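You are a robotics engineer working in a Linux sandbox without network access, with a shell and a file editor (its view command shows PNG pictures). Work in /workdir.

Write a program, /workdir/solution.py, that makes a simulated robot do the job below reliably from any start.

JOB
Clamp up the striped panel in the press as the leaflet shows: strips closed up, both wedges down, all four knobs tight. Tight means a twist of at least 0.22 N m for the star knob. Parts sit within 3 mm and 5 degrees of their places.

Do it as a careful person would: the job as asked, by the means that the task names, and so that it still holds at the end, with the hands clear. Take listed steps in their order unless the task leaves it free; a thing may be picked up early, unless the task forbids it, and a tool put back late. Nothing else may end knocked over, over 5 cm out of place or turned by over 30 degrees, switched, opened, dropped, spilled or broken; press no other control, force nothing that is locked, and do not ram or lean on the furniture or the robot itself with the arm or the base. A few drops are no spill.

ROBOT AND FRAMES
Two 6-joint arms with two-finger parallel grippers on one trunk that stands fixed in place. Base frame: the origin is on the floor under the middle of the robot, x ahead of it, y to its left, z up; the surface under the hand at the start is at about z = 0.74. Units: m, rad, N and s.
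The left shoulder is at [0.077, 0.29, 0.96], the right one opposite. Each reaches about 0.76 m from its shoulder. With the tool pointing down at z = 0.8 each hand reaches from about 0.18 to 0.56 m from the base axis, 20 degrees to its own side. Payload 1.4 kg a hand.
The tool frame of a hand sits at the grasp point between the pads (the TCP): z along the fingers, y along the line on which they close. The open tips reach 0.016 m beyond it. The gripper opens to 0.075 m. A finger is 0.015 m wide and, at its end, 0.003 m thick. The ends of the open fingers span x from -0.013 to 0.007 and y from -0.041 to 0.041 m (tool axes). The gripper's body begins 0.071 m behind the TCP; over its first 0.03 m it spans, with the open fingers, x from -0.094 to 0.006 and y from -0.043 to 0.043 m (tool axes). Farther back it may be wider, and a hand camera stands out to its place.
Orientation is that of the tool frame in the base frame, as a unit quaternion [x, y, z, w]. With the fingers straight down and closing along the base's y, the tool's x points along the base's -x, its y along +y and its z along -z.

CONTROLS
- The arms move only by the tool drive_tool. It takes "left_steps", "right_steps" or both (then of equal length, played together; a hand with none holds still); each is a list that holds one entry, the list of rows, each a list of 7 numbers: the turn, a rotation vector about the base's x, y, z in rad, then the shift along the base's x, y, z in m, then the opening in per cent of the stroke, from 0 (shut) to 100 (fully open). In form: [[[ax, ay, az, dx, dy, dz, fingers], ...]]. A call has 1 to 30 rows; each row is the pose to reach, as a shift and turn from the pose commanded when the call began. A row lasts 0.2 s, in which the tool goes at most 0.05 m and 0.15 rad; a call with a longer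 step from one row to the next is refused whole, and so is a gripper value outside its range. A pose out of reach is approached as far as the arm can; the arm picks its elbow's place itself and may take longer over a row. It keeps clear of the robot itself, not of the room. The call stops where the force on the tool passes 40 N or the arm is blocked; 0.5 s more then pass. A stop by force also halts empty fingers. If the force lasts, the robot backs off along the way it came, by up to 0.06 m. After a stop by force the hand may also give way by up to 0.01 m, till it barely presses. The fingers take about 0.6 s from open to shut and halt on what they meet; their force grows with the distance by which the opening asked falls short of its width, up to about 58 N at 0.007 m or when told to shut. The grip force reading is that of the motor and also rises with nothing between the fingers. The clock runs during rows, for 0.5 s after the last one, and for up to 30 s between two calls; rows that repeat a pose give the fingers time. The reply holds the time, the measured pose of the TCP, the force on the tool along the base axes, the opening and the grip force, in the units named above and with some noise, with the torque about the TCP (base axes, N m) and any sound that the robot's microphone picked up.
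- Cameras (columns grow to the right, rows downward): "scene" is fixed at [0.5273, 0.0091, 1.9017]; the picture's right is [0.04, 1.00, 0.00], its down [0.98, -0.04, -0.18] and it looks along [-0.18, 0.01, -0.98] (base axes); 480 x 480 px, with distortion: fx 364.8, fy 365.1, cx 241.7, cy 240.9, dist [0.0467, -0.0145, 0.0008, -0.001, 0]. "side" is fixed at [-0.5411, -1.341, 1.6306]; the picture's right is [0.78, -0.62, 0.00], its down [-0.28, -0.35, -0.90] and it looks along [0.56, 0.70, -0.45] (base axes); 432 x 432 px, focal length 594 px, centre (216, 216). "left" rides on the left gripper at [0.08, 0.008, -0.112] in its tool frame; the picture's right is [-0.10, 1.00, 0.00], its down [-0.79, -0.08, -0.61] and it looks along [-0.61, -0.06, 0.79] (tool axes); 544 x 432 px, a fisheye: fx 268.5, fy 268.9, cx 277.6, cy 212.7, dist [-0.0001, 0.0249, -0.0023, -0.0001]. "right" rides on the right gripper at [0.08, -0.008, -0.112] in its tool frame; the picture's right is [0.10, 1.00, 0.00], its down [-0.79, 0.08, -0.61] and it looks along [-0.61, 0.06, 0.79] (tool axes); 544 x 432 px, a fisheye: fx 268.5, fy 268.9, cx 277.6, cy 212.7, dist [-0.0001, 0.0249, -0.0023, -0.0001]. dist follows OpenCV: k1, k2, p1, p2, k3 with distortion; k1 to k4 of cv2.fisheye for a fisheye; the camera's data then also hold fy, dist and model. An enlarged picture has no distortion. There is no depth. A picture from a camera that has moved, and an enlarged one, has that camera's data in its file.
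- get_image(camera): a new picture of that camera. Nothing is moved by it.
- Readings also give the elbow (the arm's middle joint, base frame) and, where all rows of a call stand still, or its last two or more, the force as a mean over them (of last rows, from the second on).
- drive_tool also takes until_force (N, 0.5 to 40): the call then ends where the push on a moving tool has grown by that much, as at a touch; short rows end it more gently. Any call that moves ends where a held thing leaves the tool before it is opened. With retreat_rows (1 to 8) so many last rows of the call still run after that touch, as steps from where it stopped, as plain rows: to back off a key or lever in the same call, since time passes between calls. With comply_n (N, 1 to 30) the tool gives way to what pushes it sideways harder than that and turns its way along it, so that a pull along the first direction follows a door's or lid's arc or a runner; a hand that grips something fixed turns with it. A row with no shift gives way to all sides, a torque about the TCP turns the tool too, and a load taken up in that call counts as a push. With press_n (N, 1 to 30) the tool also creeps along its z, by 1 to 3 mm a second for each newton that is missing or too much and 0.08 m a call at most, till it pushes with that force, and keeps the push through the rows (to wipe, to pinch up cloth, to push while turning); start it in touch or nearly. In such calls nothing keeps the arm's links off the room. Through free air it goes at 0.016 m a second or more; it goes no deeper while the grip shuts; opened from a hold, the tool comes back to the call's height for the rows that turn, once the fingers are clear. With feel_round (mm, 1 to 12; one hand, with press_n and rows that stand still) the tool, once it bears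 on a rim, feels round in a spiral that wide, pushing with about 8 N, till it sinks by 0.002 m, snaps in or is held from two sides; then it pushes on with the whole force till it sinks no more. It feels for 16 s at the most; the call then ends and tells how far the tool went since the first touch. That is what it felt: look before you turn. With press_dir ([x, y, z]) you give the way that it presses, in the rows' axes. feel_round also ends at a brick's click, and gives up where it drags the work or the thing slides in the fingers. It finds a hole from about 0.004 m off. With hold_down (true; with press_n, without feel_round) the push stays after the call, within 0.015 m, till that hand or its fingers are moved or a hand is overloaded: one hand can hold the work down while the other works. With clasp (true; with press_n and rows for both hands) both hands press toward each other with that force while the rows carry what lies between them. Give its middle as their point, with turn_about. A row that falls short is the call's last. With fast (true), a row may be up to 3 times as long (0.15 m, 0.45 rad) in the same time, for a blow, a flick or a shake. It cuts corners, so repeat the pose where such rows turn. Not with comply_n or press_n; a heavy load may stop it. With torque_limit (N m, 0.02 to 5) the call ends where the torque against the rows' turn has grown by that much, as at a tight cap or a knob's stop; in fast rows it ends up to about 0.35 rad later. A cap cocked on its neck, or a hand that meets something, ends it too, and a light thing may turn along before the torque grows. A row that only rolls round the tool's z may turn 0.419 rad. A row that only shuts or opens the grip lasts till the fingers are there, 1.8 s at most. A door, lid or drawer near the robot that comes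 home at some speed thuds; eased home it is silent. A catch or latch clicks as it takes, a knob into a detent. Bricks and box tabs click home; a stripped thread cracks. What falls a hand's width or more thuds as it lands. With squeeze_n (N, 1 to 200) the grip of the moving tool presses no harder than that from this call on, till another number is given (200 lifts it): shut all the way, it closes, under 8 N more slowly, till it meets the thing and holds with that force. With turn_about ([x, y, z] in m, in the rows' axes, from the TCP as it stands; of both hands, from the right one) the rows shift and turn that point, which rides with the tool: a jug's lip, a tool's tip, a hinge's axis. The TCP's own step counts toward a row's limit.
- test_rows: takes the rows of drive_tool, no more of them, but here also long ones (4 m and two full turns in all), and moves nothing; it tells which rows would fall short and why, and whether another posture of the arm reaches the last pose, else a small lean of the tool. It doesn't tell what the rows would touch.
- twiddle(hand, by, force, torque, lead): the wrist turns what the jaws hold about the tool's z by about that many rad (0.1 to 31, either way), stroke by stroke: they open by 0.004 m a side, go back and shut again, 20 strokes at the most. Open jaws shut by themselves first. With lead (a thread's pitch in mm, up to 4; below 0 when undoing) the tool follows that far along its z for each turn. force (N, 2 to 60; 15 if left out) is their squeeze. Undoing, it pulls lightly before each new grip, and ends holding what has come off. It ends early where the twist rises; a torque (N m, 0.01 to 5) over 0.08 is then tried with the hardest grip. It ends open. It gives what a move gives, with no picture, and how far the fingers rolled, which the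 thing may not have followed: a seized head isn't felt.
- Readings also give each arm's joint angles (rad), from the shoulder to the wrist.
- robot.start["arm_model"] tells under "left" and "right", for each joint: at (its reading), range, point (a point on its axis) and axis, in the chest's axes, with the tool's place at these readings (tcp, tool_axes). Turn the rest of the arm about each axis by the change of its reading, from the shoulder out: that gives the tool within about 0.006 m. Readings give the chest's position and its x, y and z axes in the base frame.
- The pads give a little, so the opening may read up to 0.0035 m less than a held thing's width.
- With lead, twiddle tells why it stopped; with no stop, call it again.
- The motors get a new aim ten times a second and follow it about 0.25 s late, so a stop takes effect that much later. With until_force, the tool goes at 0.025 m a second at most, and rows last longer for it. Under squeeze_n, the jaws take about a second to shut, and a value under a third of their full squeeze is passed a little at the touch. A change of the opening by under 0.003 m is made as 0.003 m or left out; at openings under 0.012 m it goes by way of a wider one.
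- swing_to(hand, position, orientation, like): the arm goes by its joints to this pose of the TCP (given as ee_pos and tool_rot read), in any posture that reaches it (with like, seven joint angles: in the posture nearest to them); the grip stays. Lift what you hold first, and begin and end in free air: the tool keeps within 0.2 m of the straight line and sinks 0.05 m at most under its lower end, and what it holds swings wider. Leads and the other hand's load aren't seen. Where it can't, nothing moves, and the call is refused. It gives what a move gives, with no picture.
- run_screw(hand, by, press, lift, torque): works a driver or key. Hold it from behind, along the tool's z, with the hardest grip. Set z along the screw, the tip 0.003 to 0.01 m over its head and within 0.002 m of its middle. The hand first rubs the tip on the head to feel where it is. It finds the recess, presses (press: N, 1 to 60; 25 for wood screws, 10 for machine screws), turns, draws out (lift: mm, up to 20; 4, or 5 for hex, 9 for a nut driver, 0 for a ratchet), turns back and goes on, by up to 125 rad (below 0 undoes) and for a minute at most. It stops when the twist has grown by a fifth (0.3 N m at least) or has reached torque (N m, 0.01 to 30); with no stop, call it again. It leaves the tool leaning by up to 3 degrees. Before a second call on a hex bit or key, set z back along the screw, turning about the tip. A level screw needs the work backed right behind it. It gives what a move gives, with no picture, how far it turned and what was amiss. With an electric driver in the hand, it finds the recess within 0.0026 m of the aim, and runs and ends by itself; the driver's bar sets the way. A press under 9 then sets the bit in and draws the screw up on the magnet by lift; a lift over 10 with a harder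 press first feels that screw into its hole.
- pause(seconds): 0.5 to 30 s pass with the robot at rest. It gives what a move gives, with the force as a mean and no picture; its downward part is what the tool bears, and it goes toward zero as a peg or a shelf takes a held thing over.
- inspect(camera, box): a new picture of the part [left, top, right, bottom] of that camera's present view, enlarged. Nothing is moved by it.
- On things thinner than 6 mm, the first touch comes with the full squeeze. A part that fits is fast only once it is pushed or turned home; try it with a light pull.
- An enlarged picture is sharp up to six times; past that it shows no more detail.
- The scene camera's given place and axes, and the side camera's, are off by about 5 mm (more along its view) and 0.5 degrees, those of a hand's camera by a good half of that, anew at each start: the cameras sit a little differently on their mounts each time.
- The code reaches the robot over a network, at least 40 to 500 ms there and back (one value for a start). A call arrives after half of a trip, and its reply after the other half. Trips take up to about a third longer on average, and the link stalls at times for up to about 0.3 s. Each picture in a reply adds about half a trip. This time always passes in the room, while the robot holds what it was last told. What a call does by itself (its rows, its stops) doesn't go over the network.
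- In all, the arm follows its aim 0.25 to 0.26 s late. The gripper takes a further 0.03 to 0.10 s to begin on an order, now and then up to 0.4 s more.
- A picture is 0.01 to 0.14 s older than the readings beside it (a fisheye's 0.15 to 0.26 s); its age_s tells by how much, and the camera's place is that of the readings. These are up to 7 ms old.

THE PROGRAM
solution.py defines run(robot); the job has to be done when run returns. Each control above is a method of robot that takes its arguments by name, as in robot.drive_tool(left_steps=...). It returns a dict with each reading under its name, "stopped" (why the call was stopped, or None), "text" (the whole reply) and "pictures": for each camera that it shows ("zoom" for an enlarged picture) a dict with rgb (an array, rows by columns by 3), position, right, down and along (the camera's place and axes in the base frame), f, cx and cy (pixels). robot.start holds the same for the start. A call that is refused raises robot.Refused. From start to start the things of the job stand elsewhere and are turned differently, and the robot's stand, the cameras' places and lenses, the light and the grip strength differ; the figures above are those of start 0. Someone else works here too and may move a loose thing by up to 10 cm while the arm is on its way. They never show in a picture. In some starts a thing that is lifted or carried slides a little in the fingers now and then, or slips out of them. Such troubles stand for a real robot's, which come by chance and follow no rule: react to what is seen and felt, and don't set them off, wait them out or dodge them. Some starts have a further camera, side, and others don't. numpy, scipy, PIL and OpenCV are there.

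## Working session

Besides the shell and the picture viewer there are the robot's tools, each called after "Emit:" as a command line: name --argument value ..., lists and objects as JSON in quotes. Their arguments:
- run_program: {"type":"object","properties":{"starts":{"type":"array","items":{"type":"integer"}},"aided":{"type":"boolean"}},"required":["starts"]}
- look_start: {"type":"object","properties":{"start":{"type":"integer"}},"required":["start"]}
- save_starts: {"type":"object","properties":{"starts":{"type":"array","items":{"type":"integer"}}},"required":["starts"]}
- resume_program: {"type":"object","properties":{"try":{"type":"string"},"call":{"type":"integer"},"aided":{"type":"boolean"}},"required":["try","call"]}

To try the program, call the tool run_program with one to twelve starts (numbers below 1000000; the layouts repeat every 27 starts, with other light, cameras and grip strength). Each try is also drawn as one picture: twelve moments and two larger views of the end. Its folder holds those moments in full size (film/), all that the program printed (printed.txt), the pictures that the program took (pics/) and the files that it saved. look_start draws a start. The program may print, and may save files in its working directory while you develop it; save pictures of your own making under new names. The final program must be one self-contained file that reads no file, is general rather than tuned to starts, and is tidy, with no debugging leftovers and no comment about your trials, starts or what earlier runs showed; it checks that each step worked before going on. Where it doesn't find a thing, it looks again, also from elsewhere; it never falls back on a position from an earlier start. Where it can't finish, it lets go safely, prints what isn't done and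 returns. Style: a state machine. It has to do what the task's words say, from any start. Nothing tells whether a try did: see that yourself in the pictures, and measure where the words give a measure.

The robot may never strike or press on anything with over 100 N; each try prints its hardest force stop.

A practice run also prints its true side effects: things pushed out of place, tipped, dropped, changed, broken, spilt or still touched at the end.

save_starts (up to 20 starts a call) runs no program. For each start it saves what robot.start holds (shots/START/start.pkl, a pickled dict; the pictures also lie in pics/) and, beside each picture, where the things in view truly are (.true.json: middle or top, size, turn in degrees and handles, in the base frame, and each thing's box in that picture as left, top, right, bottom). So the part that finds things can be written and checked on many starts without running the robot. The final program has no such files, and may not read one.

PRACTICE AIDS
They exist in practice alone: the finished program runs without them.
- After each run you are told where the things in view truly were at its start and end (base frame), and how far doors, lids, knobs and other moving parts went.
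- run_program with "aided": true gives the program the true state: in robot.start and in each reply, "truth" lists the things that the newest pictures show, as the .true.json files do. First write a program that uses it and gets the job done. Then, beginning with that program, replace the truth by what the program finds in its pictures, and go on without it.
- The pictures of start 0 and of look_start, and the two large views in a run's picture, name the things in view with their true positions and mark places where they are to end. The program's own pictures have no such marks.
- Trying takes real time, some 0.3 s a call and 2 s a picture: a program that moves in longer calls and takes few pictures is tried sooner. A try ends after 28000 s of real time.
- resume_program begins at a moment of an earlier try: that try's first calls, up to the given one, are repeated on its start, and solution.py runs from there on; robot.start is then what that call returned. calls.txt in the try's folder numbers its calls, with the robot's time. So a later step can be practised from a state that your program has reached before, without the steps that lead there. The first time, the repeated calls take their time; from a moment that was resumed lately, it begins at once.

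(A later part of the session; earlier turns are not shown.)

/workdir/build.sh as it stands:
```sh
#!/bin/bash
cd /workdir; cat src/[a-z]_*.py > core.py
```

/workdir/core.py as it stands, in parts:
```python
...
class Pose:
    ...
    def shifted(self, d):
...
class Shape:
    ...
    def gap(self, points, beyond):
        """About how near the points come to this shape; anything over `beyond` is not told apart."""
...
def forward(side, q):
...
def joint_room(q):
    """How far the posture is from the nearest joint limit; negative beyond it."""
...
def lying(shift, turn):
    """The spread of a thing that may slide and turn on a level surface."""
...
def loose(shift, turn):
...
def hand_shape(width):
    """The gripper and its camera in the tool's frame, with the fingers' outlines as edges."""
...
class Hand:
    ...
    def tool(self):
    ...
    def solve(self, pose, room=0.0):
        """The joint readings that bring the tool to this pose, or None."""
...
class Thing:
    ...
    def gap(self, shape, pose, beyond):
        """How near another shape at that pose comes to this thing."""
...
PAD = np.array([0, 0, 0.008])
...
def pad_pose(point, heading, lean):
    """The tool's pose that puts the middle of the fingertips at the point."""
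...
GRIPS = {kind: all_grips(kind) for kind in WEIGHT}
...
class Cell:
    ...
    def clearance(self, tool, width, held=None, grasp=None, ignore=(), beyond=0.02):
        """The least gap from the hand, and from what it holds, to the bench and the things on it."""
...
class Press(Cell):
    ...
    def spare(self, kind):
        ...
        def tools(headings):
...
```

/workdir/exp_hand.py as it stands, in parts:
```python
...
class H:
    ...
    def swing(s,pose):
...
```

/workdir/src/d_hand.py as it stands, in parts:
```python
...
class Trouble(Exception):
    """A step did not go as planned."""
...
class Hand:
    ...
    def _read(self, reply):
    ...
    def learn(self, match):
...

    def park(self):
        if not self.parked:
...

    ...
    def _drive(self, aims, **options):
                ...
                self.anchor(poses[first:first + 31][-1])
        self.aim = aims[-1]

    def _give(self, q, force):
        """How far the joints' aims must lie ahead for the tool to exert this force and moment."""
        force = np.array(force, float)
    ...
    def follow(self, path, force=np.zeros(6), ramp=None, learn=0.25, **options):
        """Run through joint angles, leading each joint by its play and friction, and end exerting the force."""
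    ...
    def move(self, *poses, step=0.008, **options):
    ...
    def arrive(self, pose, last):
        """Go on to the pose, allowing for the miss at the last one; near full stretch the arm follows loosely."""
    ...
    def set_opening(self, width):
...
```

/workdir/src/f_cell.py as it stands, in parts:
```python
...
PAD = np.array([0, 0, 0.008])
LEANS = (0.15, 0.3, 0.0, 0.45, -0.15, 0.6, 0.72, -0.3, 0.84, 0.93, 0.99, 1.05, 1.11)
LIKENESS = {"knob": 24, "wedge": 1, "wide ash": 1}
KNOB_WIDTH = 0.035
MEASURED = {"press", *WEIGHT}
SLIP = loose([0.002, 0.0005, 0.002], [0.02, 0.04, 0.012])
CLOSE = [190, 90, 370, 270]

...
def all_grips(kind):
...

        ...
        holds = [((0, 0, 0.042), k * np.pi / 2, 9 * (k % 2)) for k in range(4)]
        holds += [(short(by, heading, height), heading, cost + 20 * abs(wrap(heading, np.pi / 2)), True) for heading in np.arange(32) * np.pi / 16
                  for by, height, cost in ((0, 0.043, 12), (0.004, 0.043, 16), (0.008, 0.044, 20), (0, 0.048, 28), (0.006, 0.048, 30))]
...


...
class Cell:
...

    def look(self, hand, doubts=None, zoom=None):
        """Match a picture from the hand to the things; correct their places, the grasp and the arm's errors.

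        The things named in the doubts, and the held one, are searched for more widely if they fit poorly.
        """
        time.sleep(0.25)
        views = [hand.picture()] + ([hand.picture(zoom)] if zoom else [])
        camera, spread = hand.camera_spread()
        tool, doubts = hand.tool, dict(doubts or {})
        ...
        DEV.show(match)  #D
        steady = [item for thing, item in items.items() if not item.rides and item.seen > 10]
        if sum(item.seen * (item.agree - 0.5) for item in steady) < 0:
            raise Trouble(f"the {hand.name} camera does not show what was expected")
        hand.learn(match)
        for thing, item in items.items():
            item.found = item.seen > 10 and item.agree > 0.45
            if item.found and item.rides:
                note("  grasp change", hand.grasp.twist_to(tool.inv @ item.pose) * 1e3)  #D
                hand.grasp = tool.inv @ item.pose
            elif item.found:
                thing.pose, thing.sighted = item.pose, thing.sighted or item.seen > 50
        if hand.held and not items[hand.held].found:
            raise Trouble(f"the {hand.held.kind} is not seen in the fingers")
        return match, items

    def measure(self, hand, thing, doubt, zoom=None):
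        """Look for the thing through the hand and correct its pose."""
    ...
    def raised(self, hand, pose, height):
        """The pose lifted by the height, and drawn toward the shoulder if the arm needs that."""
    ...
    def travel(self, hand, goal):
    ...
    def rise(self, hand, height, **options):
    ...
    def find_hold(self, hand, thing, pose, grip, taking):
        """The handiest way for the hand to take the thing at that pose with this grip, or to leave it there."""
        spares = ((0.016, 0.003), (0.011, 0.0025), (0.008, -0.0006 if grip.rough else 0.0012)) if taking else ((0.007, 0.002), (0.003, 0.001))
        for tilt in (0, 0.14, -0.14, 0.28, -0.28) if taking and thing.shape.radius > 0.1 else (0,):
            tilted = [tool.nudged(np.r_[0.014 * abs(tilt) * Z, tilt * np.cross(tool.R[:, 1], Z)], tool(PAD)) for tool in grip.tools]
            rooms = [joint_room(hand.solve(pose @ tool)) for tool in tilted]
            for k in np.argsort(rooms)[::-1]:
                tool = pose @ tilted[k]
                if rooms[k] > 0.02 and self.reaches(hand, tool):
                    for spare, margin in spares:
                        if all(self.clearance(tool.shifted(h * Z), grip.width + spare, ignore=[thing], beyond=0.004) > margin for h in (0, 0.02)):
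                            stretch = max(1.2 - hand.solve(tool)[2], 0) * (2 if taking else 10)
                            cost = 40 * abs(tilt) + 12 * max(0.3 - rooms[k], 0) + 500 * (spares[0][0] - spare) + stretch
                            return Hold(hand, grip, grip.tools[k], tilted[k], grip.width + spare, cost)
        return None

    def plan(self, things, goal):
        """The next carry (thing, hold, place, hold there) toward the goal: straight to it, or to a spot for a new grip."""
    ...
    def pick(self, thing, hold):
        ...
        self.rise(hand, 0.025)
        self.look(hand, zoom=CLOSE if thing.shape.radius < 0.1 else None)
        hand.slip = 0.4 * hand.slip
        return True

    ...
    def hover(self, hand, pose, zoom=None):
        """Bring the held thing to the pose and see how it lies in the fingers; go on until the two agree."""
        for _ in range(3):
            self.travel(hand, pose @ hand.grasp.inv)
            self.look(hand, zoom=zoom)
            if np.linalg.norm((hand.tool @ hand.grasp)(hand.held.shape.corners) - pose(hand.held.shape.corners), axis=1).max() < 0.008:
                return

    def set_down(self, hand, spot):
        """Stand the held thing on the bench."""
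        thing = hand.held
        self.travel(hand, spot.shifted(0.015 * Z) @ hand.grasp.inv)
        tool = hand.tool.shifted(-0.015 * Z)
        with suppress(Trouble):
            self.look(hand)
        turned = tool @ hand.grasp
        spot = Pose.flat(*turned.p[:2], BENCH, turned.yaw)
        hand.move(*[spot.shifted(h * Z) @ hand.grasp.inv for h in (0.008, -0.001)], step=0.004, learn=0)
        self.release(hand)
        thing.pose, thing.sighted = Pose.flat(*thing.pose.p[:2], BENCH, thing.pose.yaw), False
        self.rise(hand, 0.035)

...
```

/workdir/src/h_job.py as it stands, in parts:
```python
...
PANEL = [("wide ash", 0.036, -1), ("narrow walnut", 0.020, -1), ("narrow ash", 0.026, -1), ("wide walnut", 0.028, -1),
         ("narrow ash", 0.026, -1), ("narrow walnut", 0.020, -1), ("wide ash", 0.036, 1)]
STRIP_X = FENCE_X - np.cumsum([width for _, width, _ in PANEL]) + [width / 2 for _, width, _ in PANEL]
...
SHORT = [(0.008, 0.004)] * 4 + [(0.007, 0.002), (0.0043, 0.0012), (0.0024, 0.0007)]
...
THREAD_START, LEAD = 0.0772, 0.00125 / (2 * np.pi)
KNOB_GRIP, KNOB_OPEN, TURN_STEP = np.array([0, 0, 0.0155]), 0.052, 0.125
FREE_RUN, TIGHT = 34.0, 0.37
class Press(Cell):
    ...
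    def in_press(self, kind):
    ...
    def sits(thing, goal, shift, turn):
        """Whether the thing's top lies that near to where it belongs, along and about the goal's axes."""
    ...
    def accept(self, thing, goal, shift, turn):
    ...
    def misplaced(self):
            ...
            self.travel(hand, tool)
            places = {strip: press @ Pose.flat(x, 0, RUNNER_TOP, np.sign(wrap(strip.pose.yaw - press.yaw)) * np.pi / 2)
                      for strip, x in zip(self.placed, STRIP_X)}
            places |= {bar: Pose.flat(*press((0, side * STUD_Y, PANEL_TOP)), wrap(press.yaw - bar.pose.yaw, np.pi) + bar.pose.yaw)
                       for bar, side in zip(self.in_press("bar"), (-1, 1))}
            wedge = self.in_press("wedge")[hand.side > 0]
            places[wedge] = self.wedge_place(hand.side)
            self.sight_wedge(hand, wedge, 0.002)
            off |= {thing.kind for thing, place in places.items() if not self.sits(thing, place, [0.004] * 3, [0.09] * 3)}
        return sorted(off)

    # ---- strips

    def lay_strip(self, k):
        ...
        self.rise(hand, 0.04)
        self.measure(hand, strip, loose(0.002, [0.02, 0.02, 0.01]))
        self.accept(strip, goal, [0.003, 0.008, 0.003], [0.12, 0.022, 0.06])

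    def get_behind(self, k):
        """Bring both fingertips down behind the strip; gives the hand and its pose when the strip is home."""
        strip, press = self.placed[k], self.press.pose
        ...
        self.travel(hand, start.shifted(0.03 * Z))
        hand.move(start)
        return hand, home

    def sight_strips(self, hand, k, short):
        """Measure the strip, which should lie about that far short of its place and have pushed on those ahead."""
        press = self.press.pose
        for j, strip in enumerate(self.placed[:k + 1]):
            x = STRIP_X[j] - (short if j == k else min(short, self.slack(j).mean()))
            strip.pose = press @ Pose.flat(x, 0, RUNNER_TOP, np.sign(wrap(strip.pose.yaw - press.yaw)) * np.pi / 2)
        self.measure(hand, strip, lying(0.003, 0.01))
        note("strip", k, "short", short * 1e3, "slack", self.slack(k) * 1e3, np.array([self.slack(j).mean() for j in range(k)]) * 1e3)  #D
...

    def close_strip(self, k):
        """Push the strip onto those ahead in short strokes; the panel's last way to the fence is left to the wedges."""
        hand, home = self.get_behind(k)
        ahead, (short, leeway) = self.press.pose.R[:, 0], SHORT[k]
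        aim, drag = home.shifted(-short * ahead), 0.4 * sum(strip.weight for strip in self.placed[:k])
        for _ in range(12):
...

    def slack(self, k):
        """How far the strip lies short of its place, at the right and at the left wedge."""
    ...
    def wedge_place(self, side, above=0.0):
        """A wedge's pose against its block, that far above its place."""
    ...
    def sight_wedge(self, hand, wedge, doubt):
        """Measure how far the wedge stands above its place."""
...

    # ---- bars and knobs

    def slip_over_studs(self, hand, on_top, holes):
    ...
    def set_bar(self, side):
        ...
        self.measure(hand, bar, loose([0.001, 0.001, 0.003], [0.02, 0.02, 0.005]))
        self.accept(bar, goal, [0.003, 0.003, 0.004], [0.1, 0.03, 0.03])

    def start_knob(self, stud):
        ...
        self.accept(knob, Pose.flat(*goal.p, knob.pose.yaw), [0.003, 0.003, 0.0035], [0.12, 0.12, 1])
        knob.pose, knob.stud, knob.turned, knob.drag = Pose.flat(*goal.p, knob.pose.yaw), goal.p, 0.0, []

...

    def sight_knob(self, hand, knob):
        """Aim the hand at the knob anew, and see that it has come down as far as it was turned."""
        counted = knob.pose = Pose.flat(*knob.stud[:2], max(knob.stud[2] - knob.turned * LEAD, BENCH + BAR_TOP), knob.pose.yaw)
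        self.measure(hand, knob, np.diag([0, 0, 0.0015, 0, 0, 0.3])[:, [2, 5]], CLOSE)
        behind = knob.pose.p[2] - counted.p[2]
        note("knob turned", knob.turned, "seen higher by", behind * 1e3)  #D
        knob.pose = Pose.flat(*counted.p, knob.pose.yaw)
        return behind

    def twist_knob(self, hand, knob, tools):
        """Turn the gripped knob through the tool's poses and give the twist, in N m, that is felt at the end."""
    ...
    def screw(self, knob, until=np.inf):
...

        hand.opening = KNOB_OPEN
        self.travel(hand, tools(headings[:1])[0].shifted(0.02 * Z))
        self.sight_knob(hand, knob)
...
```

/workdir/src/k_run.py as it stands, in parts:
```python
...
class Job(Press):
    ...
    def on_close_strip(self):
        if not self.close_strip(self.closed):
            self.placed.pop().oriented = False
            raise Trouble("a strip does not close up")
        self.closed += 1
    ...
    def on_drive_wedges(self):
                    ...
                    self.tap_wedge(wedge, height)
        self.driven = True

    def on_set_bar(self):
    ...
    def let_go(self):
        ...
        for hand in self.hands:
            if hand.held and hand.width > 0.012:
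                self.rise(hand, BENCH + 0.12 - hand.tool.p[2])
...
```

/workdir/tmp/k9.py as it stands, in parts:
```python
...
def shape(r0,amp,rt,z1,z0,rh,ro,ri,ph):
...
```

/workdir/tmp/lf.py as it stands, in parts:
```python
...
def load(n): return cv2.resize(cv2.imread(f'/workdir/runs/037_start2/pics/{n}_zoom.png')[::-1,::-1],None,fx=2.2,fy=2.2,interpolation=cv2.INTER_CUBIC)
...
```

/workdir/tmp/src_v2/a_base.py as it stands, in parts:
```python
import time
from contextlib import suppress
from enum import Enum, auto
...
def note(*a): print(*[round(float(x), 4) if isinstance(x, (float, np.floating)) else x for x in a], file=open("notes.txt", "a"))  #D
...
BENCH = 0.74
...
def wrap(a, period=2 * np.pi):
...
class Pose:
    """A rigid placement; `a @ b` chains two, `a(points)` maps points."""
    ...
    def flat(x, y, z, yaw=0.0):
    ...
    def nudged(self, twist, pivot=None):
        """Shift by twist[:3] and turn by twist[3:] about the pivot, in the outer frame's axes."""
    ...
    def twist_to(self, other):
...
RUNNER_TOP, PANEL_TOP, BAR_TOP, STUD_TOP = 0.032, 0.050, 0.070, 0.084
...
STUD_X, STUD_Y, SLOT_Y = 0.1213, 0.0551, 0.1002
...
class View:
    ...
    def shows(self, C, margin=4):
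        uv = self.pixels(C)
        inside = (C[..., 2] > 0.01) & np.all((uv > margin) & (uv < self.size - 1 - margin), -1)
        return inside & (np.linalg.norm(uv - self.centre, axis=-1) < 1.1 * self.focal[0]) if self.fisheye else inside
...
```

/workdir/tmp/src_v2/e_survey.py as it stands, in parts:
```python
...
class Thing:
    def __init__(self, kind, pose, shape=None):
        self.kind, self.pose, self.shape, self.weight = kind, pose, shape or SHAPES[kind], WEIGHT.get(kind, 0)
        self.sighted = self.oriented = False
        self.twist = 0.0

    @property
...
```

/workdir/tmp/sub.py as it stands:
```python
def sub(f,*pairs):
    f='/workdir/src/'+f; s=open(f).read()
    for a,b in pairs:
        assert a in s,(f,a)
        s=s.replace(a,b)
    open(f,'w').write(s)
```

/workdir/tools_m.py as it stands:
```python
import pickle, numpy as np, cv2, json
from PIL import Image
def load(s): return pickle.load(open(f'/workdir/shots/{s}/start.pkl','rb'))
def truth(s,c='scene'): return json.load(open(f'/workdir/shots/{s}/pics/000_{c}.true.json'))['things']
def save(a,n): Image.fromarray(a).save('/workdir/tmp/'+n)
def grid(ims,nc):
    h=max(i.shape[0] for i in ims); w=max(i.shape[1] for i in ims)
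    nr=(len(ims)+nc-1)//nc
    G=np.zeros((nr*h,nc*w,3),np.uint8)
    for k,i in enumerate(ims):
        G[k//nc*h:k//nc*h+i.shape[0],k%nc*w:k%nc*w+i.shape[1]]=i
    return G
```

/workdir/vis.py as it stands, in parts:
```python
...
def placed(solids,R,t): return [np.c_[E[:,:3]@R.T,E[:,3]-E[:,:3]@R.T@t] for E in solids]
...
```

```bash
cd /workdir; python ov.py 046_start113 600 66w 65w; grep -h "guess bar\|^SURVEY" runs/046_start113/notes.txt | awk '$NF>0.7 || /SURVEY/' | cut -c1-60 | head -14; ls runs/046_start113/pics | wc -l
```

```text
  guess bar [ 486.89 -376.48] 0 0.87 0.99
  guess bar [ 418.41 -484.36] 11 0.78 0.97
SURVEY [('press', 0), ('leaflet', 0), ('wide walnut', 1.9), 
  guess bar [ 486.94 -376.44] 0 0.89 0.99
  guess bar [ 418.4  -484.34] 11 0.76 0.97
SURVEY [('press', 0), ('leaflet', 0), ('wide walnut', 1.9), 
  guess bar [ 486.95 -376.44] 0 0.89 0.99
  guess bar [ 418.4  -484.34] 11 0.75 0.97
SURVEY [('press', 0), ('leaflet', 0), ('bar', 1.9), ('bar', 
  guess bar [ 486.95 -376.44] 0 0.89 0.99
  guess bar [ 418.4  -484.34] 11 0.75 0.97
SURVEY [('press', 0), ('leaflet', 0), ('bar', 1.9), ('bar', 
SURVEY [('press', 0), ('leaflet', 0), ('stranger', 0), ('str
SURVEY [('press', 0), ('leaflet', 0), ('stranger', 0), ('str
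624
```

View /workdir/tmp/a.jpg

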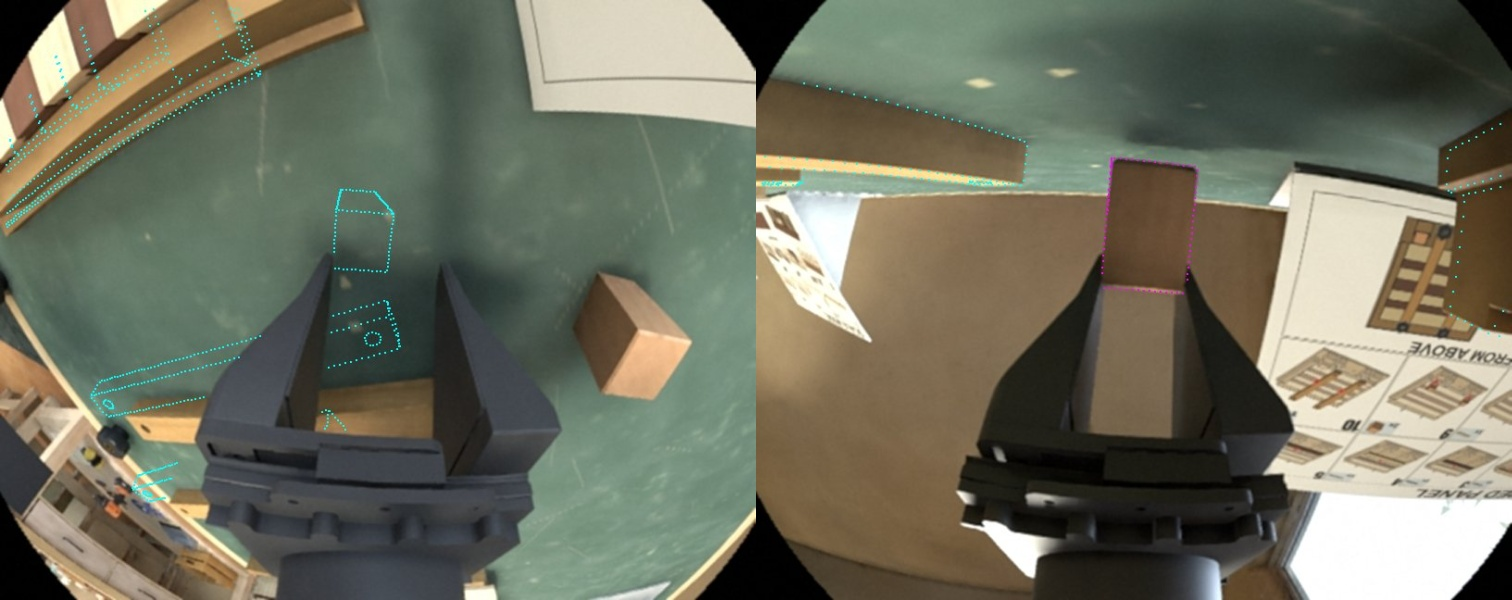

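```bash
cd /workdir; python - <<'E'
import glob,cv2,numpy as np,json,pickle,sys
sys.path.insert(0,'.')
from dev import *
d='runs/046_start113/'
m=cv2.resize(cv2.imread(d+'m066.jpg')[:648,:816],(68,54),interpolation=cv2.INTER_AREA).astype(float)
r=sorted((np.abs(cv2.resize(cv2.imread(f),(68,54),interpolation=cv2.INTER_AREA)-m).mean(),f) for f in glob.glob(d+'pics/*_right.png'))[:3]
for e,f in r:
    j=json.load(open(f[:-3]+'json')); print(round(e,1),f,j['position'],j['along'],j['age_s'])
job,n,_=pickle.load(open(d+'ck_274.pkl','rb')); h=job.hands[1]
print(h.name,h.q,(forward(h.side,h.q)@h.mount).p*1e3,(forward(h.side,h.q)@h.mount).R[:,2],(h.tool@h.mount).p*1e3,h.errors*1e3,np.sqrt(np.diag(h.cov))*1e3, h.aim-h.q)
job,n,_=pickle.load(open(d+'ck_242.pkl','rb')); h=job.hands[1]; print(h.errors*1e3)
E
```

```text
1.2 runs/046_start113/pics/309_right.png [0.6412, -0.2527, 0.9498] [-0.0041, -0.51, -0.8601] 0.218
13.3 runs/046_start113/pics/310_right.png [0.6412, -0.2529, 0.9506] [-0.0018, -0.5104, -0.8599] 0.227
37.7 runs/046_start113/pics/156_right.png [0.2858, -0.3296, 0.8786] [0.7796, -0.001, -0.6263] 0.216
right [-0.14  1.25  0.47  1.25  1.45  1.83] [ 638.6  -251.55  958.64] [-0.02 -0.51 -0.86] [ 641.86 -242.12  954.33] [  0.22  15.5    4.06  80.46 -13.56 -19.61  14.63   2.68  -3.07   9.18 -25.19   4.69   1.72  -0.04  -0.52   3.53   2.2   -0.78  -0.     0.    -0.    -0.     0.    -0.    -3.84] [4.62 2.11 2.2  2.49 1.02 5.94 0.41 0.39 1.02 0.96 1.44 4.71 0.28 0.33 0.79 0.75 0.66 5.85 0.5  0.5  0.5  1.7  1.7  1.7  1.58] [ 0.01  0.02  0.02  0.02 -0.01  0.01]
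[  0.13  15.59   2.9   81.64 -13.34 -20.01  14.52   2.76  -4.09   9.45 -25.23   4.35   1.6    0.01  -1.21   3.39   2.08  -0.81   0.47  -0.17   0.69  -1.24   0.11   2.3   -3.57]
```

```bash
cd /workdir; python - <<'E'
import cv2,numpy as np
d='runs/046_start113/pics/'
cv2.imwrite('tmp/a.jpg',np.hstack([cv2.imread(d+f'{n}_right.png') for n in (309,310)]))
E
sed -n 271,277p runs/046_start113/calls.txt
```

```text
271 470.9 s inspect
272 471.2 s inspect
273 482.8 s drive_tool
274 483.2 s get_image
275 483.8 s get_image
276 484.1 s get_image
277 489.7 s drive_tool
```

View /workdir/tmp/a.jpg

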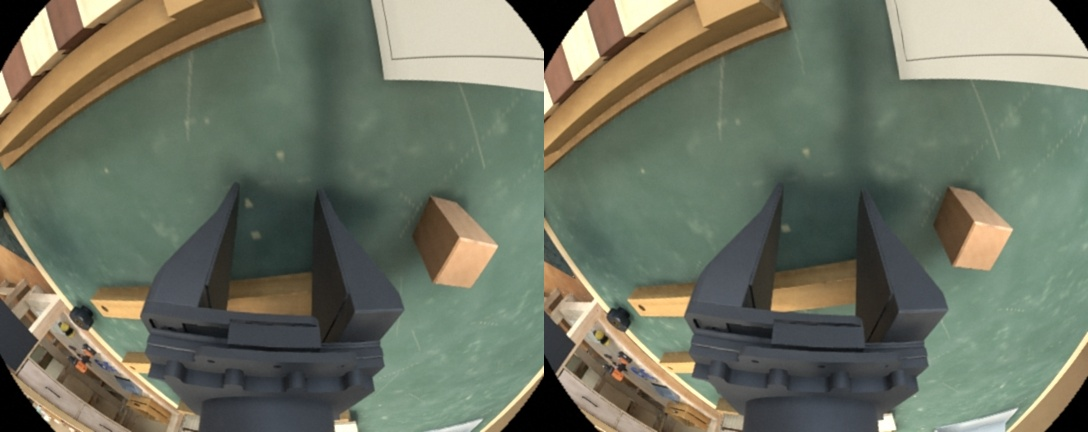

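```bash
cd /workdir; cat > tmp/w1.py <<'E'
import sys,pickle; sys.path.insert(0,'/workdir')
from dev import *
job,n,_=pickle.load(open(sys.argv[1],'rb'))
for t in job.things: print(t.kind,np.round(t.pose.p*1e3).tolist(),round(np.degrees(t.pose.yaw))) if t not in job.placed else 0
w=job.spare('wedge')[0]
for h in job.hands:
    print(h.name,h.errors[:12]*1e3)
    res=[]
    for g in GRIPS['wedge']:
        tool=w.pose@g.tools[0]; q=h.solve(tool)
        if q is not None:
            hi=h.solve(tool.shifted(.035*Z),0.0)
            gaps={t.kind:min(t.gap(hand_shape(round(g.width+.008,3)),tool.shifted(z*Z),0.02) for z in (0,.02)) for t in job.things if t is not w}
            k=min(gaps,key=gaps.get)
            res.append((gaps[k],k,g.lean,round(joint_room(q),2),hi is not None,np.round(tool(PAD)-w.pose.p,3).tolist(),round(np.degrees(np.arctan2(*(-tool.R[1::-1,0]))))))
    for r in sorted(res,key=lambda r:-r[0])[:6]: print(round(r[0]*1e3,1),*r[1:])
E
python tmp/w1.py runs/046_start122/ck_222.pkl; cat tmp/f2.py | head -40
```

```text
press [565.0, 83.0, 740.0] 0
leaflet [805.0, 37.0, 740.0] 2
bar [535.0, -291.0, 740.0] 0
bar [513.0, -245.0, 740.0] 2
knob [413.0, -398.0, 740.0] 0
knob [778.0, -215.0, 740.0] -7
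knob [378.0, -343.0, 740.0] -2
knob [363.0, -172.0, 740.0] -20
wedge [726.0, 8.0, 740.0] 130
stranger [0.0, 0.0, 0.0] 0
stranger [0.0, 0.0, 0.0] 0
stranger [0.0, 0.0, 0.0] 0
left [-0.07  3.48 -4.76 21.41 21.61 45.21  2.62  0.27  0.08 -1.25 -6.51  0.17]
-2.6 wide walnut 1.11 0.02 True [0.0, 0.0, 0.043] -5
-2.6 wide walnut 1.11 0.31 True [-0.004, 0.001, 0.043] -16
-2.8 wide walnut 1.11 0.13 True [-0.004, 0.0, 0.043] -5
-3.0 wide walnut 1.11 0.25 True [0.0, 0.0, 0.043] -16
-4.3 wide ash 1.11 0.03 True [-0.005, 0.006, 0.044] -50
-4.7 wide walnut 1.11 0.37 True [-0.008, 0.002, 0.044] -16
right [  0.54   4.56   2.3    0.82  -6.48 -35.98   0.9    0.52  -1.78  -3.09 -16.26   3.17]
-1.1 press 1.11 0.09 True [-0.005, -0.004, 0.048] 40
-2.7 press 1.11 0.14 True [-0.006, -0.005, 0.044] 40
-3.4 press 1.11 0.02 True [-0.003, -0.003, 0.043] 40
-3.7 press 1.05 0.07 True [-0.007, -0.004, 0.044] 29
-5.3 press 1.11 0.23 True [-0.005, -0.003, 0.048] 29
-5.4 press 1.11 0.1 True [0.0, 0.0, 0.048] 29
import sys,re; sys.path.insert(0,'/workdir')
from dev import *
class Fake:
    start=load(0); Refused=Exception
pp=pickle.load(open('/workdir/tmp/presspos.pkl','rb'))
def world(s):
    job=Job(Fake()); job.survey.mat=faces(box(-.22,.44,-.58,.49,-1,1)+[pp[s][0],pp[s][1],0]); p=pp[s]; P=Pose.flat(.415+.05*round((p[0]-.415)/.05),-.07+.05*round((p[1]+.07)/.05),BENCH)
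    job.press=Thing('press',P); T={}
    for cam in ('scene','side','left','right'):
        try: tt=truth(s,cam)
        except Exception as e: continue
        for t in tt: T[(t['name'],tuple(t.get('centre',[])))]=t
    job.things=[job.press]+[Thing(k,p@Pose.flat(0,0,0,np.pi/2) if k=='wedge' else p) for k,p in true_things(T.values())]
    lp,ly=pickle.load(open('/workdir/tmp/leaf.pkl','rb'))[s]; job.things.append(Thing('leaflet',Pose.flat(*(P.p[:2]+lp[:2]),BENCH,ly)))
    return job
def steps(job):
    P=job.press.pose
    for k,(kind,w,ways) in enumerate(PANEL):
        yield kind,P@Pose.flat(min(STRIP_X[k]-(0.014 if k==6 else .022),-.04),0,RUNNER_TOP,ways*np.pi/2),P@Pose.flat(STRIP_X[k],0,RUNNER_TOP,ways*np.pi/2)
    for s in (-1,1): g=P@Pose.flat(PANEL_END_X-.0135,s*SLOT_Y,.016); yield 'wedge',g,g
    for s in (-1,1): g=P@Pose.flat(0,s*STUD_Y,PANEL_TOP); yield 'bar',g,g
    for e in (1,-1):
        for s in (-1,1): g=P@Pose.flat(e*STUD_X,s*STUD_Y,THREAD_START); yield 'knob',g,g
if __name__=='__main__':
  for s in eval(sys.argv[1]):
    job=world(s); out=[]; t0=time.time()
    for kind,goal,final in steps(job):
        things=job.spare(kind); txt=''
        try:
            for n in range(4):
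                t,hold,place,end=job.plan(things,goal)
                txt+=(f"[R{hold.grip.cost:.0f}]" if hold.grip.rough else '')+f"{hold.hand.name[0]}{hold.grip.lean:.1f}"[0]+f"{hold.grip.lean*10:.0f}"+(f"({hold.cost:.0f},{end.cost:.0f})" if max(hold.cost,end.cost)>3.5 else '')
                if place is goal: break
                t.pose=place; things=[t]; txt+='>'
        except Trouble as e: txt+='FAIL'; t=things[0]
        t.pose=final; job.placed.append(t); out.append(txt)
    print(s,' '.join(out[:7]),'|',' '.join(out[7:9]),'|',' '.join(out[9:11]),'|',' '.join(out[11:]),f'{time.time()-t0:.0f}s',flush=True)
```

```bash
cd /workdir/tmp; python - <<'E'
from sub import sub
sub('a_base.py',('inside = (C[..., 2] > 0.01) & np.all','inside = (C[..., 2] > 0.03) & np.all'))
sub('d_hand.py',
('''    def park(self):''','''    def settle(self):
        """Wait until the arm stands still."""
        for _ in range(5):
            before = forward(self.side, self.motors)
            self._read(self.robot.pause(seconds=0.5))
            if np.linalg.norm(forward(self.side, self.motors).p - before.p) < 0.0006:
                return
            note("  still moving", (forward(self.side, self.motors).p - before.p) * 1e3, self.q[2])  #D

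    def park(self):'''),
('''        self.aim = aims[-1]
''','''        self.aim = aims[-1]
        if self.aim[2] < STRETCHED:
            self.settle()
'''),
('FLEX = ','STRETCHED = 0.75\nFLEX = '))
sub('a_base.py',('import time\n',''))
sub('e_survey.py',('self.sighted = self.oriented = False','self.sighted = self.oriented = self.settled = False'))
sub('f_cell.py',
('''    def look(self, hand, doubts=None, zoom=None):''','''    def look(self, hand, doubts=None, zoom=None, strict=True):'''),
('''if they fit poorly.
        """
        time.sleep(0.25)
''','''if they fit poorly.
        A picture that fits poorly as a whole corrects nothing; in a strict look the held thing has to be seen.
        """
        hand.settle()
'''),
('''        steady = [item for thing, item in items.items() if not item.rides and item.seen > 10]
        if sum(item.seen * (item.agree - 0.5) for item in steady) < 0:
            raise Trouble(f"the {hand.name} camera does not show what was expected")
        hand.learn(match)
        for thing, item in items.items():
            item.found = item.seen > 10 and item.agree > 0.45
''','''        fits = sum(item.seen * (item.agree - 0.45) for item in items.values() if not item.rides and item.seen > 10) >= 0
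        if fits:
            hand.learn(match)
        for thing, item in items.items():
            item.found = item.seen > 10 and item.agree > 0.45 and (fits or item.rides)
'''),
('''            elif item.found:
''','''            elif item.found and (thing in doubts or not thing.settled):
'''),
('''        if hand.held and not items[hand.held].found:
            raise Trouble(f"the {hand.held.kind} is not seen in the fingers")
''','''        if hand.held and (hand.width < EMPTY or strict and not (fits and items[hand.held].found)):
            raise Trouble(f"the {hand.held.kind} is not seen in the fingers")
'''),
('KNOB_WIDTH = 0.035','KNOB_WIDTH, EMPTY = 0.035, 0.012'),
('''        self.look(hand, zoom=CLOSE if thing.shape.radius < 0.1 else None)
        hand.slip = 0.4 * hand.slip
''','''        if self.look(hand, zoom=CLOSE if thing.shape.radius < 0.1 else None, strict=False)[1][thing].agree > 0.7:
            hand.slip = 0.4 * hand.slip
'''),
('''        with suppress(Trouble):
            self.look(hand)
''','''        self.look(hand, strict=False)
'''),
('''        for _ in range(3):
            self.travel(hand, pose @ hand.grasp.inv)
            self.look(hand, zoom=zoom)
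            if np.linalg.norm((hand.tool @ hand.grasp)(hand.held.shape.corners) - pose(hand.held.shape.corners), axis=1).max() < 0.008:
                return
''','''        thing = hand.held
        for _ in range(4):
            self.travel(hand, pose @ hand.grasp.inv)
            if not self.look(hand, zoom=zoom, strict=False)[1][thing].found:
                self.rise(hand, 0.02)
                self.look(hand, zoom=zoom)
            elif np.linalg.norm((hand.tool @ hand.grasp)(thing.shape.corners) - pose(thing.shape.corners), axis=1).max() < 0.008:
                return
        raise Trouble(f"the {thing.kind} does not come to lie over its place")
'''),
('''        for tilt in (0, 0.14, -0.14, 0.28, -0.28) if taking and thing.shape.radius > 0.1 else (0,):
            tilted = [tool.nudged(np.r_[0.014 * abs(tilt) * Z, tilt * np.cross(tool.R[:, 1], Z)], tool(PAD)) for tool in grip.tools]
            rooms = [joint_room(hand.solve(pose @ tool)) for tool in tilted]
''','''        for tilt in (0, 0.14, -0.14, 0.28, -0.28) if taking and (thing.shape.radius > 0.1 or grip.rough) else (0,):
            tilted = [tool.nudged(np.r_[0.014 * abs(tilt) * Z, tilt * np.cross(tool.R[:, 1], Z)], tool(PAD)) for tool in grip.tools]
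            rooms = [joint_room(hand.solve(pose @ tool)) for tool in tilted]
            if max(rooms) == -1 and grip.rough:
                break
'''),
('''stretch = max(1.2 - hand.solve(tool)[2], 0) * (2 if taking else 10)''','''bend = hand.solve(tool)[2]
                            stretch = max(1.2 - bend, 0) * (2 if taking else 10) + 15 * max(STRETCHED - bend, 0)'''),
)
sub('k_run.py',('hand.held and hand.width > 0.012','hand.held and hand.width > EMPTY'),
('''        self.driven = True
''','''        self.settle_panel()
        self.driven = True
'''),
('''        if not self.close_strip(self.closed):
            self.placed.pop().oriented = False
''','''        if not self.close_strip(self.closed):
            self.placed.pop()
'''))
sub('h_job.py',
('''        self.measure(hand, strip, loose(0.002, [0.02, 0.02, 0.01]))
        self.accept(strip, goal, [0.003, 0.008, 0.003], [0.12, 0.022, 0.06])
''','''        self.measure(hand, strip, lying(0.002, 0.01))
        self.accept(strip, goal, [0.008, 0.01, 0.003], [0.12, 0.03, 0.08])
'''),
('''        """Bring both fingertips down behind the strip; gives the hand and its pose when the strip is home."""''',
 '''        """Bring both fingertips over the runners behind the strip; gives the hand, its pose there and with the strip home."""'''),
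('''        hand.move(start)
        return hand, home
''','''        return hand, start, home
'''),
('''    def sight_strips(self''','''    def strip_place(self, k, short=0.0):
        press = self.press.pose
        return press @ Pose.flat(STRIP_X[k] - short, 0, RUNNER_TOP, np.sign(wrap(self.placed[k].pose.yaw - press.yaw)) * np.pi / 2)

    def sight_strips(self'''),
('''        press = self.press.pose
        for j, strip in enumerate(self.placed[:k + 1]):
            x = STRIP_X[j] - (short if j == k else min(short, self.slack(j).mean()))
            strip.pose = press @ Pose.flat(x, 0, RUNNER_TOP, np.sign(wrap(strip.pose.yaw - press.yaw)) * np.pi / 2)
''','''        for j, strip in enumerate(self.placed[:k + 1]):
            strip.pose = self.strip_place(j, short if j == k else min(short, self.slack(j).mean()))
'''),
('''        hand, home = self.get_behind(k)
        ahead, (short, leeway) = self.press.pose.R[:, 0], SHORT[k]
''','''        hand, start, home = self.get_behind(k)
        self.measure(hand, self.placed[k], loose(0.0015, [0.02, 0.015, 0.01]))
        if not self.sits(self.placed[k], self.strip_place(k, self.slack(k).mean()), [0.004, 0.003, 0.0035], [0.15, 0.025, 0.08]):
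            return False
        hand.move(start)
        ahead, (short, leeway) = self.press.pose.R[:, 0], SHORT[k]
'''),
('''            places = {strip: press @ Pose.flat(x, 0, RUNNER_TOP, np.sign(wrap(strip.pose.yaw - press.yaw)) * np.pi / 2)
                      for strip, x in zip(self.placed, STRIP_X)}
            places |= {bar: Pose.flat(*press((0, side * STUD_Y, PANEL_TOP)), wrap(press.yaw - bar.pose.yaw, np.pi) + bar.pose.yaw)
                       for bar, side in zip(self.in_press("bar"), (-1, 1))}
            wedge = self.in_press("wedge")[hand.side > 0]
            places[wedge] = self.wedge_place(hand.side)
            self.sight_wedge(hand, wedge, 0.002)
            off |= {thing.kind for thing, place in places.items() if not self.sits(thing, place, [0.004] * 3, [0.09] * 3)}
''','''            wedge = self.in_press("wedge")[hand.side > 0]
            with suppress(Trouble):
                self.sight_wedge(hand, wedge, 0.002)
            if not self.sits(wedge, self.wedge_place(hand.side), [0.003, 0.003, 0.004], [0.09] * 3):
                off.add(wedge.kind)
            off |= {thing.kind for thing, item in self.look(hand)[1].items() if thing in self.placed and item.seen > 50 and item.agree < 0.3}
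'''),
('''    # ---- bars and knobs
''','''    def settle_panel(self):
        """With the wedges down, the strips lie at their places for good."""
        for k, strip in enumerate(self.placed[:len(PANEL)]):
            strip.pose = self.strip_place(k, 0.0007)
        for thing in self.placed:
            thing.settled = True

    # ---- bars and knobs
'''),
('''        self.accept(bar, goal, [0.003, 0.003, 0.004], [0.1, 0.03, 0.03])
''','''        self.accept(bar, goal, [0.004, 0.003, 0.005], [0.1, 0.04, 0.03])
        bar.pose, bar.settled = goal, True
'''),
('''knob.pose, knob.stud, knob.turned, knob.drag = Pose.flat(*goal.p, knob.pose.yaw), goal.p, 0.0, []''','''knob.pose, knob.stud, knob.settled = Pose.flat(*goal.p, knob.pose.yaw), goal.p, True'''),
('''    def sight_knob(self, hand, knob):
        """Aim the hand at the knob anew, and see that it has come down as far as it was turned."""
        counted = knob.pose = Pose.flat(*knob.stud[:2], max(knob.stud[2] - knob.turned * LEAD, BENCH + BAR_TOP), knob.pose.yaw)
        self.measure(hand, knob, np.diag([0, 0, 0.0015, 0, 0, 0.3])[:, [2, 5]], CLOSE)
        behind = knob.pose.p[2] - counted.p[2]
        note("knob turned", knob.turned, "seen higher by", behind * 1e3)  #D
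        knob.pose = Pose.flat(*counted.p, knob.pose.yaw)
        return behind
''','''    def sight_knob(self, hand, knob, tool):
        """Look at the knob from over the tool's pose; gives how much higher it stands than its turns have brought it."""
        counted = knob.pose = Pose.flat(*knob.stud[:2], max(knob.stud[2] - knob.turned * LEAD, BENCH + BAR_TOP), knob.pose.yaw)
        for height in (0.02, 0.035):
            self.travel(hand, self.raised(hand, tool, height) or tool.shifted(0.02 * Z))
            if self.look(hand, {knob: np.diag([0, 0, 0.0015, 0, 0, 0.3])[:, [2, 5]]}, CLOSE)[1][knob].found:
                break
        behind = knob.pose.p[2] - counted.p[2]
        note("knob turned", knob.turned, "seen higher by", behind * 1e3, height)  #D
        knob.pose = Pose.flat(*counted.p, knob.pose.yaw)
        return behind
'''))
s=open('../src/h_job.py').read()
a=s.index('        hand.opening = KNOB_OPEN\n        self.travel'); 
s=s[:a]+'''        def swing(first, last):
            run = headings[min(first, last):max(first, last) + 1][::1 if last > first else -1]
            hand.follow([hand.solve(tool, -0.04) for tool in tools(run)])

        at, tight, hand.opening = len(headings) // 2, 0, KNOB_OPEN
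        middle, = tools([headings[at]])
        self.sight_knob(hand, knob, middle)
        hand.move(middle.shifted(0.008 * Z), step=0.005)
        hand.arrive(middle, middle.shifted(0.008 * Z))
        while knob.turned < min(until, 2 * FREE_RUN) and tight < 2:
            swing(at, 0)
            hand.set_opening(0)
            if abs(hand.width - KNOB_WIDTH + 0.0015) > 0.005:
                raise Trouble("the fingers missed a knob")
            at = 0
            while at + 1 < len(headings) and knob.turned < until and tight < 2:
                free = (FREE_RUN - knob.turned) / TURN_STEP if knob.twist < 0.15 else 0
                steps = int(max(free + 1, 3 if knob.twist < 0.15 else 2 if knob.twist < TIGHT else 1))
                felt = self.twist_knob(hand, knob, tools(headings[at + 1:at + 1 + steps]))
                if free > 0:
                    knob.drag.append(felt)
                at, knob.twist = min(at + steps, len(headings) - 1), felt - np.clip(np.median(knob.drag), 0, 0.15)
                tight = tight + 1 + (knob.twist >= 1.5 * TIGHT) if knob.twist >= TIGHT else 0
                note("  twist", round(knob.turned, 2), round(felt, 2), round(knob.twist, 2), hand.force)  #D
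            hand.set_opening(KNOB_OPEN)
        swing(at, len(headings) // 2)
        behind = self.sight_knob(hand, knob, tools([headings[len(headings) // 2]])[0])
        if behind > 0.003:
            knob.turned = max(knob.turned - behind / LEAD, 0)
            raise Trouble("a knob does not come down")
        return tight >= 2
'''
open('../src/h_job.py','w').write(s)
sub('e_survey.py',('        self.twist = 0.0\n','        self.stud, self.turned, self.twist, self.drag = None, 0.0, 0.0, []\n'))
E
cd ..; ./build.sh; sed -i 's/^def restore(robot,path):\n    job,n,DEV.n=pickle.load(open(glob/&/' dev.py; cat >> dev.py <<'E'
Thing.settled=False
E
cat > tmp/w2.py <<'E'
import sys,pickle,time; sys.path.insert(0,'/workdir')
from dev import *
job,n,_=pickle.load(open(sys.argv[1],'rb')); t0=time.time()
t,hold,place,end=job.plan(job.spare('wedge'),job.wedge_place(1,0.016))
print(hold.hand.name,hold.grip.lean,hold.grip.cost,hold.cost,hold.tool.twist_to(hold.taking),hold.opening,place.p,time.time()-t0)
E
python tmp/w2.py runs/046_start122/ck_222.pkl
```

```text
Traceback (most recent call last):
  File "/workdir/tmp/w2.py", line 4, in <module>
    t,hold,place,end=job.plan(job.spare('wedge'),job.wedge_place(1,0.016))
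                     ~~~~~~~~^^^^^^^^^^^^^^^^^^^^^^^^^^^^^^^^^^^^^^^^^^^^^
  File "/workdir/core.py", line 1346, in plan
    raise Trouble(f"no way to bring a {kind} to its place")
core.Trouble: no way to bring a wedge to its place
```

```bash
cd /workdir; cat > tmp/w3.py <<'E'
import sys,pickle,time; sys.path.insert(0,'/workdir')
from dev import *
job,n,_=pickle.load(open(sys.argv[1],'rb')); w=job.spare('wedge')[0]; R=np.random.default_rng(0); res=[]
for h in job.hands:
  for i in range(40000):
    hd,lean,tilt,by,ht=R.uniform(-1.3,1.3),R.uniform(.9,1.4),R.uniform(-.6,.6),R.uniform(0,.01),R.uniform(.036,.05)
    tool=pad_pose(w.pose.p+[-by*np.cos(hd),-by*np.sin(hd),ht],hd,lean); tool=tool.nudged(np.r_[0,0,0,tilt*np.cross(tool.R[:,1],Z)],tool(PAD))
    q=h.solve(tool,.02)
    if q is None or h.solve(tool.shifted(.035*Z),0) is None: continue
    g=job.clearance(tool,0.046,ignore=[w],beyond=.01)
    if g>0: res.append((round(g*1e3,1),h.name,*np.round([np.degrees(hd),lean,tilt,by*1e3,ht*1e3,q[2]],2).tolist()))
print(len(res))
for r in sorted(res,key=lambda r:-r[0]+8*abs(r[4]))[:12]: print(r)
E
python tmp/w3.py runs/046_start122/ck_222.pkl
```

```text
3
(0.3, 'right', 42.66, 1.17, 0.05, 1.75, 49.71, 0.5)
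(0.0, 'right', 43.36, 1.15, 0.06, 4.91, 49.78, 0.47)
(0.2, 'right', 36.38, 1.14, 0.14, 5.83, 49.74, 0.59)
```

```bash
cd /workdir/tmp; python - <<'E'
from sub import sub
sub('f_cell.py',
('''        spares = ((0.016, 0.003), (0.011, 0.0025), (0.008, -0.0006 if grip.rough else 0.0012)) if taking else ((0.007, 0.002), (0.003, 0.001))
''','''        fits = LEAVING if not taking else TAKING + BRUSHING if grip.rough else TAKING
'''),
('''        for tilt in (0, 0.14, -0.14, 0.28, -0.28) if taking and (thing.shape.radius > 0.1 or grip.rough) else (0,):''','''        for tilt in (0, 0.14, -0.14, 0.28, -0.28) if taking and thing.shape.radius > 0.1 else (0,):'''),
('''            if max(rooms) == -1 and grip.rough:
                break
''',''),
('for spare, margin in spares:','for spare, margin, cost in fits:'),
('''                            cost = 40 * abs(tilt) + 12 * max(0.3 - rooms[k], 0) + 500 * (spares[0][0] - spare) + stretch
''','''                            cost += 40 * abs(tilt) + 12 * max(0.3 - rooms[k], 0) + stretch
'''),
('''CLOSE = [''','''# How much wider than the thing the fingers open, the gap that the hand keeps from all else, and what that costs.
TAKING = [(0.016, 0.003, 0), (0.011, 0.0025, 2.5), (0.008, 0.0012, 4)]
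BRUSHING = [(0.008, -0.0006, 8), (0.008, -0.002, 30)]
LEAVING = [(0.007, 0.002, 0), (0.003, 0.001, 2)]
CLOSE = ['''),
('1.05, 1.11)','1.05, 1.11, 1.15)'),
('for heading in np.arange(32) * np.pi / 16','for heading in np.arange(64) * np.pi / 32'),
)
E
cd ..; ./build.sh; python tmp/w2.py runs/046_start122/ck_222.pkl; sed -i 's/(0.014 if k==6 else .022)/(0.017 if k==6 else .025)/; s/g=P@Pose.flat(PANEL_END_X-.0135,s\*SLOT_Y,.016)/g=job.wedge_place(s,.016)/' tmp/f2.py; (python tmp/f2.py "range(0,14)" > tmp/f2a.txt & python tmp/f2.py "range(14,27)" > tmp/f2b.txt; wait); cat tmp/f2a.txt tmp/f2b.txt | cut -d'|' -f2- | cut -c1-170 | nl -v0 -w2
```

```text
right 1.15 34.5 15.788897764985432 [0. 0. 0. 0. 0. 0.] 0.035 [ 0.52 -0.1   0.74] 2.6780941486358643
 0	 r4 l2 | r2 r2 | r6 r8 r2 r2 3s
 1	 r3 r3 | r2 r2 | r6 r8 r2 r3 4s
 2	 r2 r4 | r2 r2 | r4 r7 r2 r4 4s
 3	 r7 r6>r4 | r2 r4 | r8 r9 r2 r7 3s
 4	 r0 r7 | r2 r4 | r7 l6 r2 r7 3s
 5	 r3 [R28]r11>r2 | r2 r2 | r6 r7 r2 r3 4s
 6	 r2 r4>r4 | r2 r4 | r8 r9 r2 r4 3s
 7	 r2 r4>r2 | r2 r2 | r4 r7 r2 r7 3s
 8	 r4 r2>r3 | r2 r2 | r6 r8 r4 r4 3s
 9	 r8 r7>r2 | r2 r2 | r6 r7 r2 r7 3s
10	 r2 r7>r4(0,7) | r2 r0>l4 | r6 r9 r2 r3 4s
11	 r2 r8 | r4 r7 | r9 r2>l7 r8 FAIL 5s
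12	 r4 l2 | r2 r7 | r9 r9(0,4) r2 r7 3s
13	 r2 r3 | r2 r2 | r4 r7 r2 r7 3s
14	 r3 [R34]r12(10,0)>r10(0,4) | r6 r9 | l9 r2>l9 r3 [R15]r10(7,0)>r7 9s
15	 r4(5,0) r7 | r2 r7 | l7 l7 r3 r7 3s
16	 r2 [R33]r10>r4 | r2 r4 | r9 r9(0,4) r7 r9(8,0) 5s
17	 r2 r4>r2 | r2 r2 | r6 r7 r2 r8 3s
18	 r11>r2 [R18]l6(4,0)>l3 | l2 r7 | r8 r9 r4 r7 6s
19	 r6>r2 r4>r3 | r2 r2 | r7 r9 r3 r9 3s
20	 r0 r8 | r2 r4 | r8 l9 r2 r3 3s
21	 r6>r4 r6>l4 | r2 r2 | r6 r7 r2 l0 5s
22	 r4 r7 | r2 r4 | r7 r9 r2 r6 3s
23	 r6 r-2 | r2 r2 | r6 r7 r3 r4 3s
24	 r7 r3(0,4)>r4 | r2 r4 | r8 l8 r2 r7 4s
25	 r4>r2 [R21]r10>r4 | r2 r4 | r8 r9 r2 r7 4s
26	 r8 r8(5,0)>l7 | r2 r7 | r9 r9(0,4) r2 r6 4s
```

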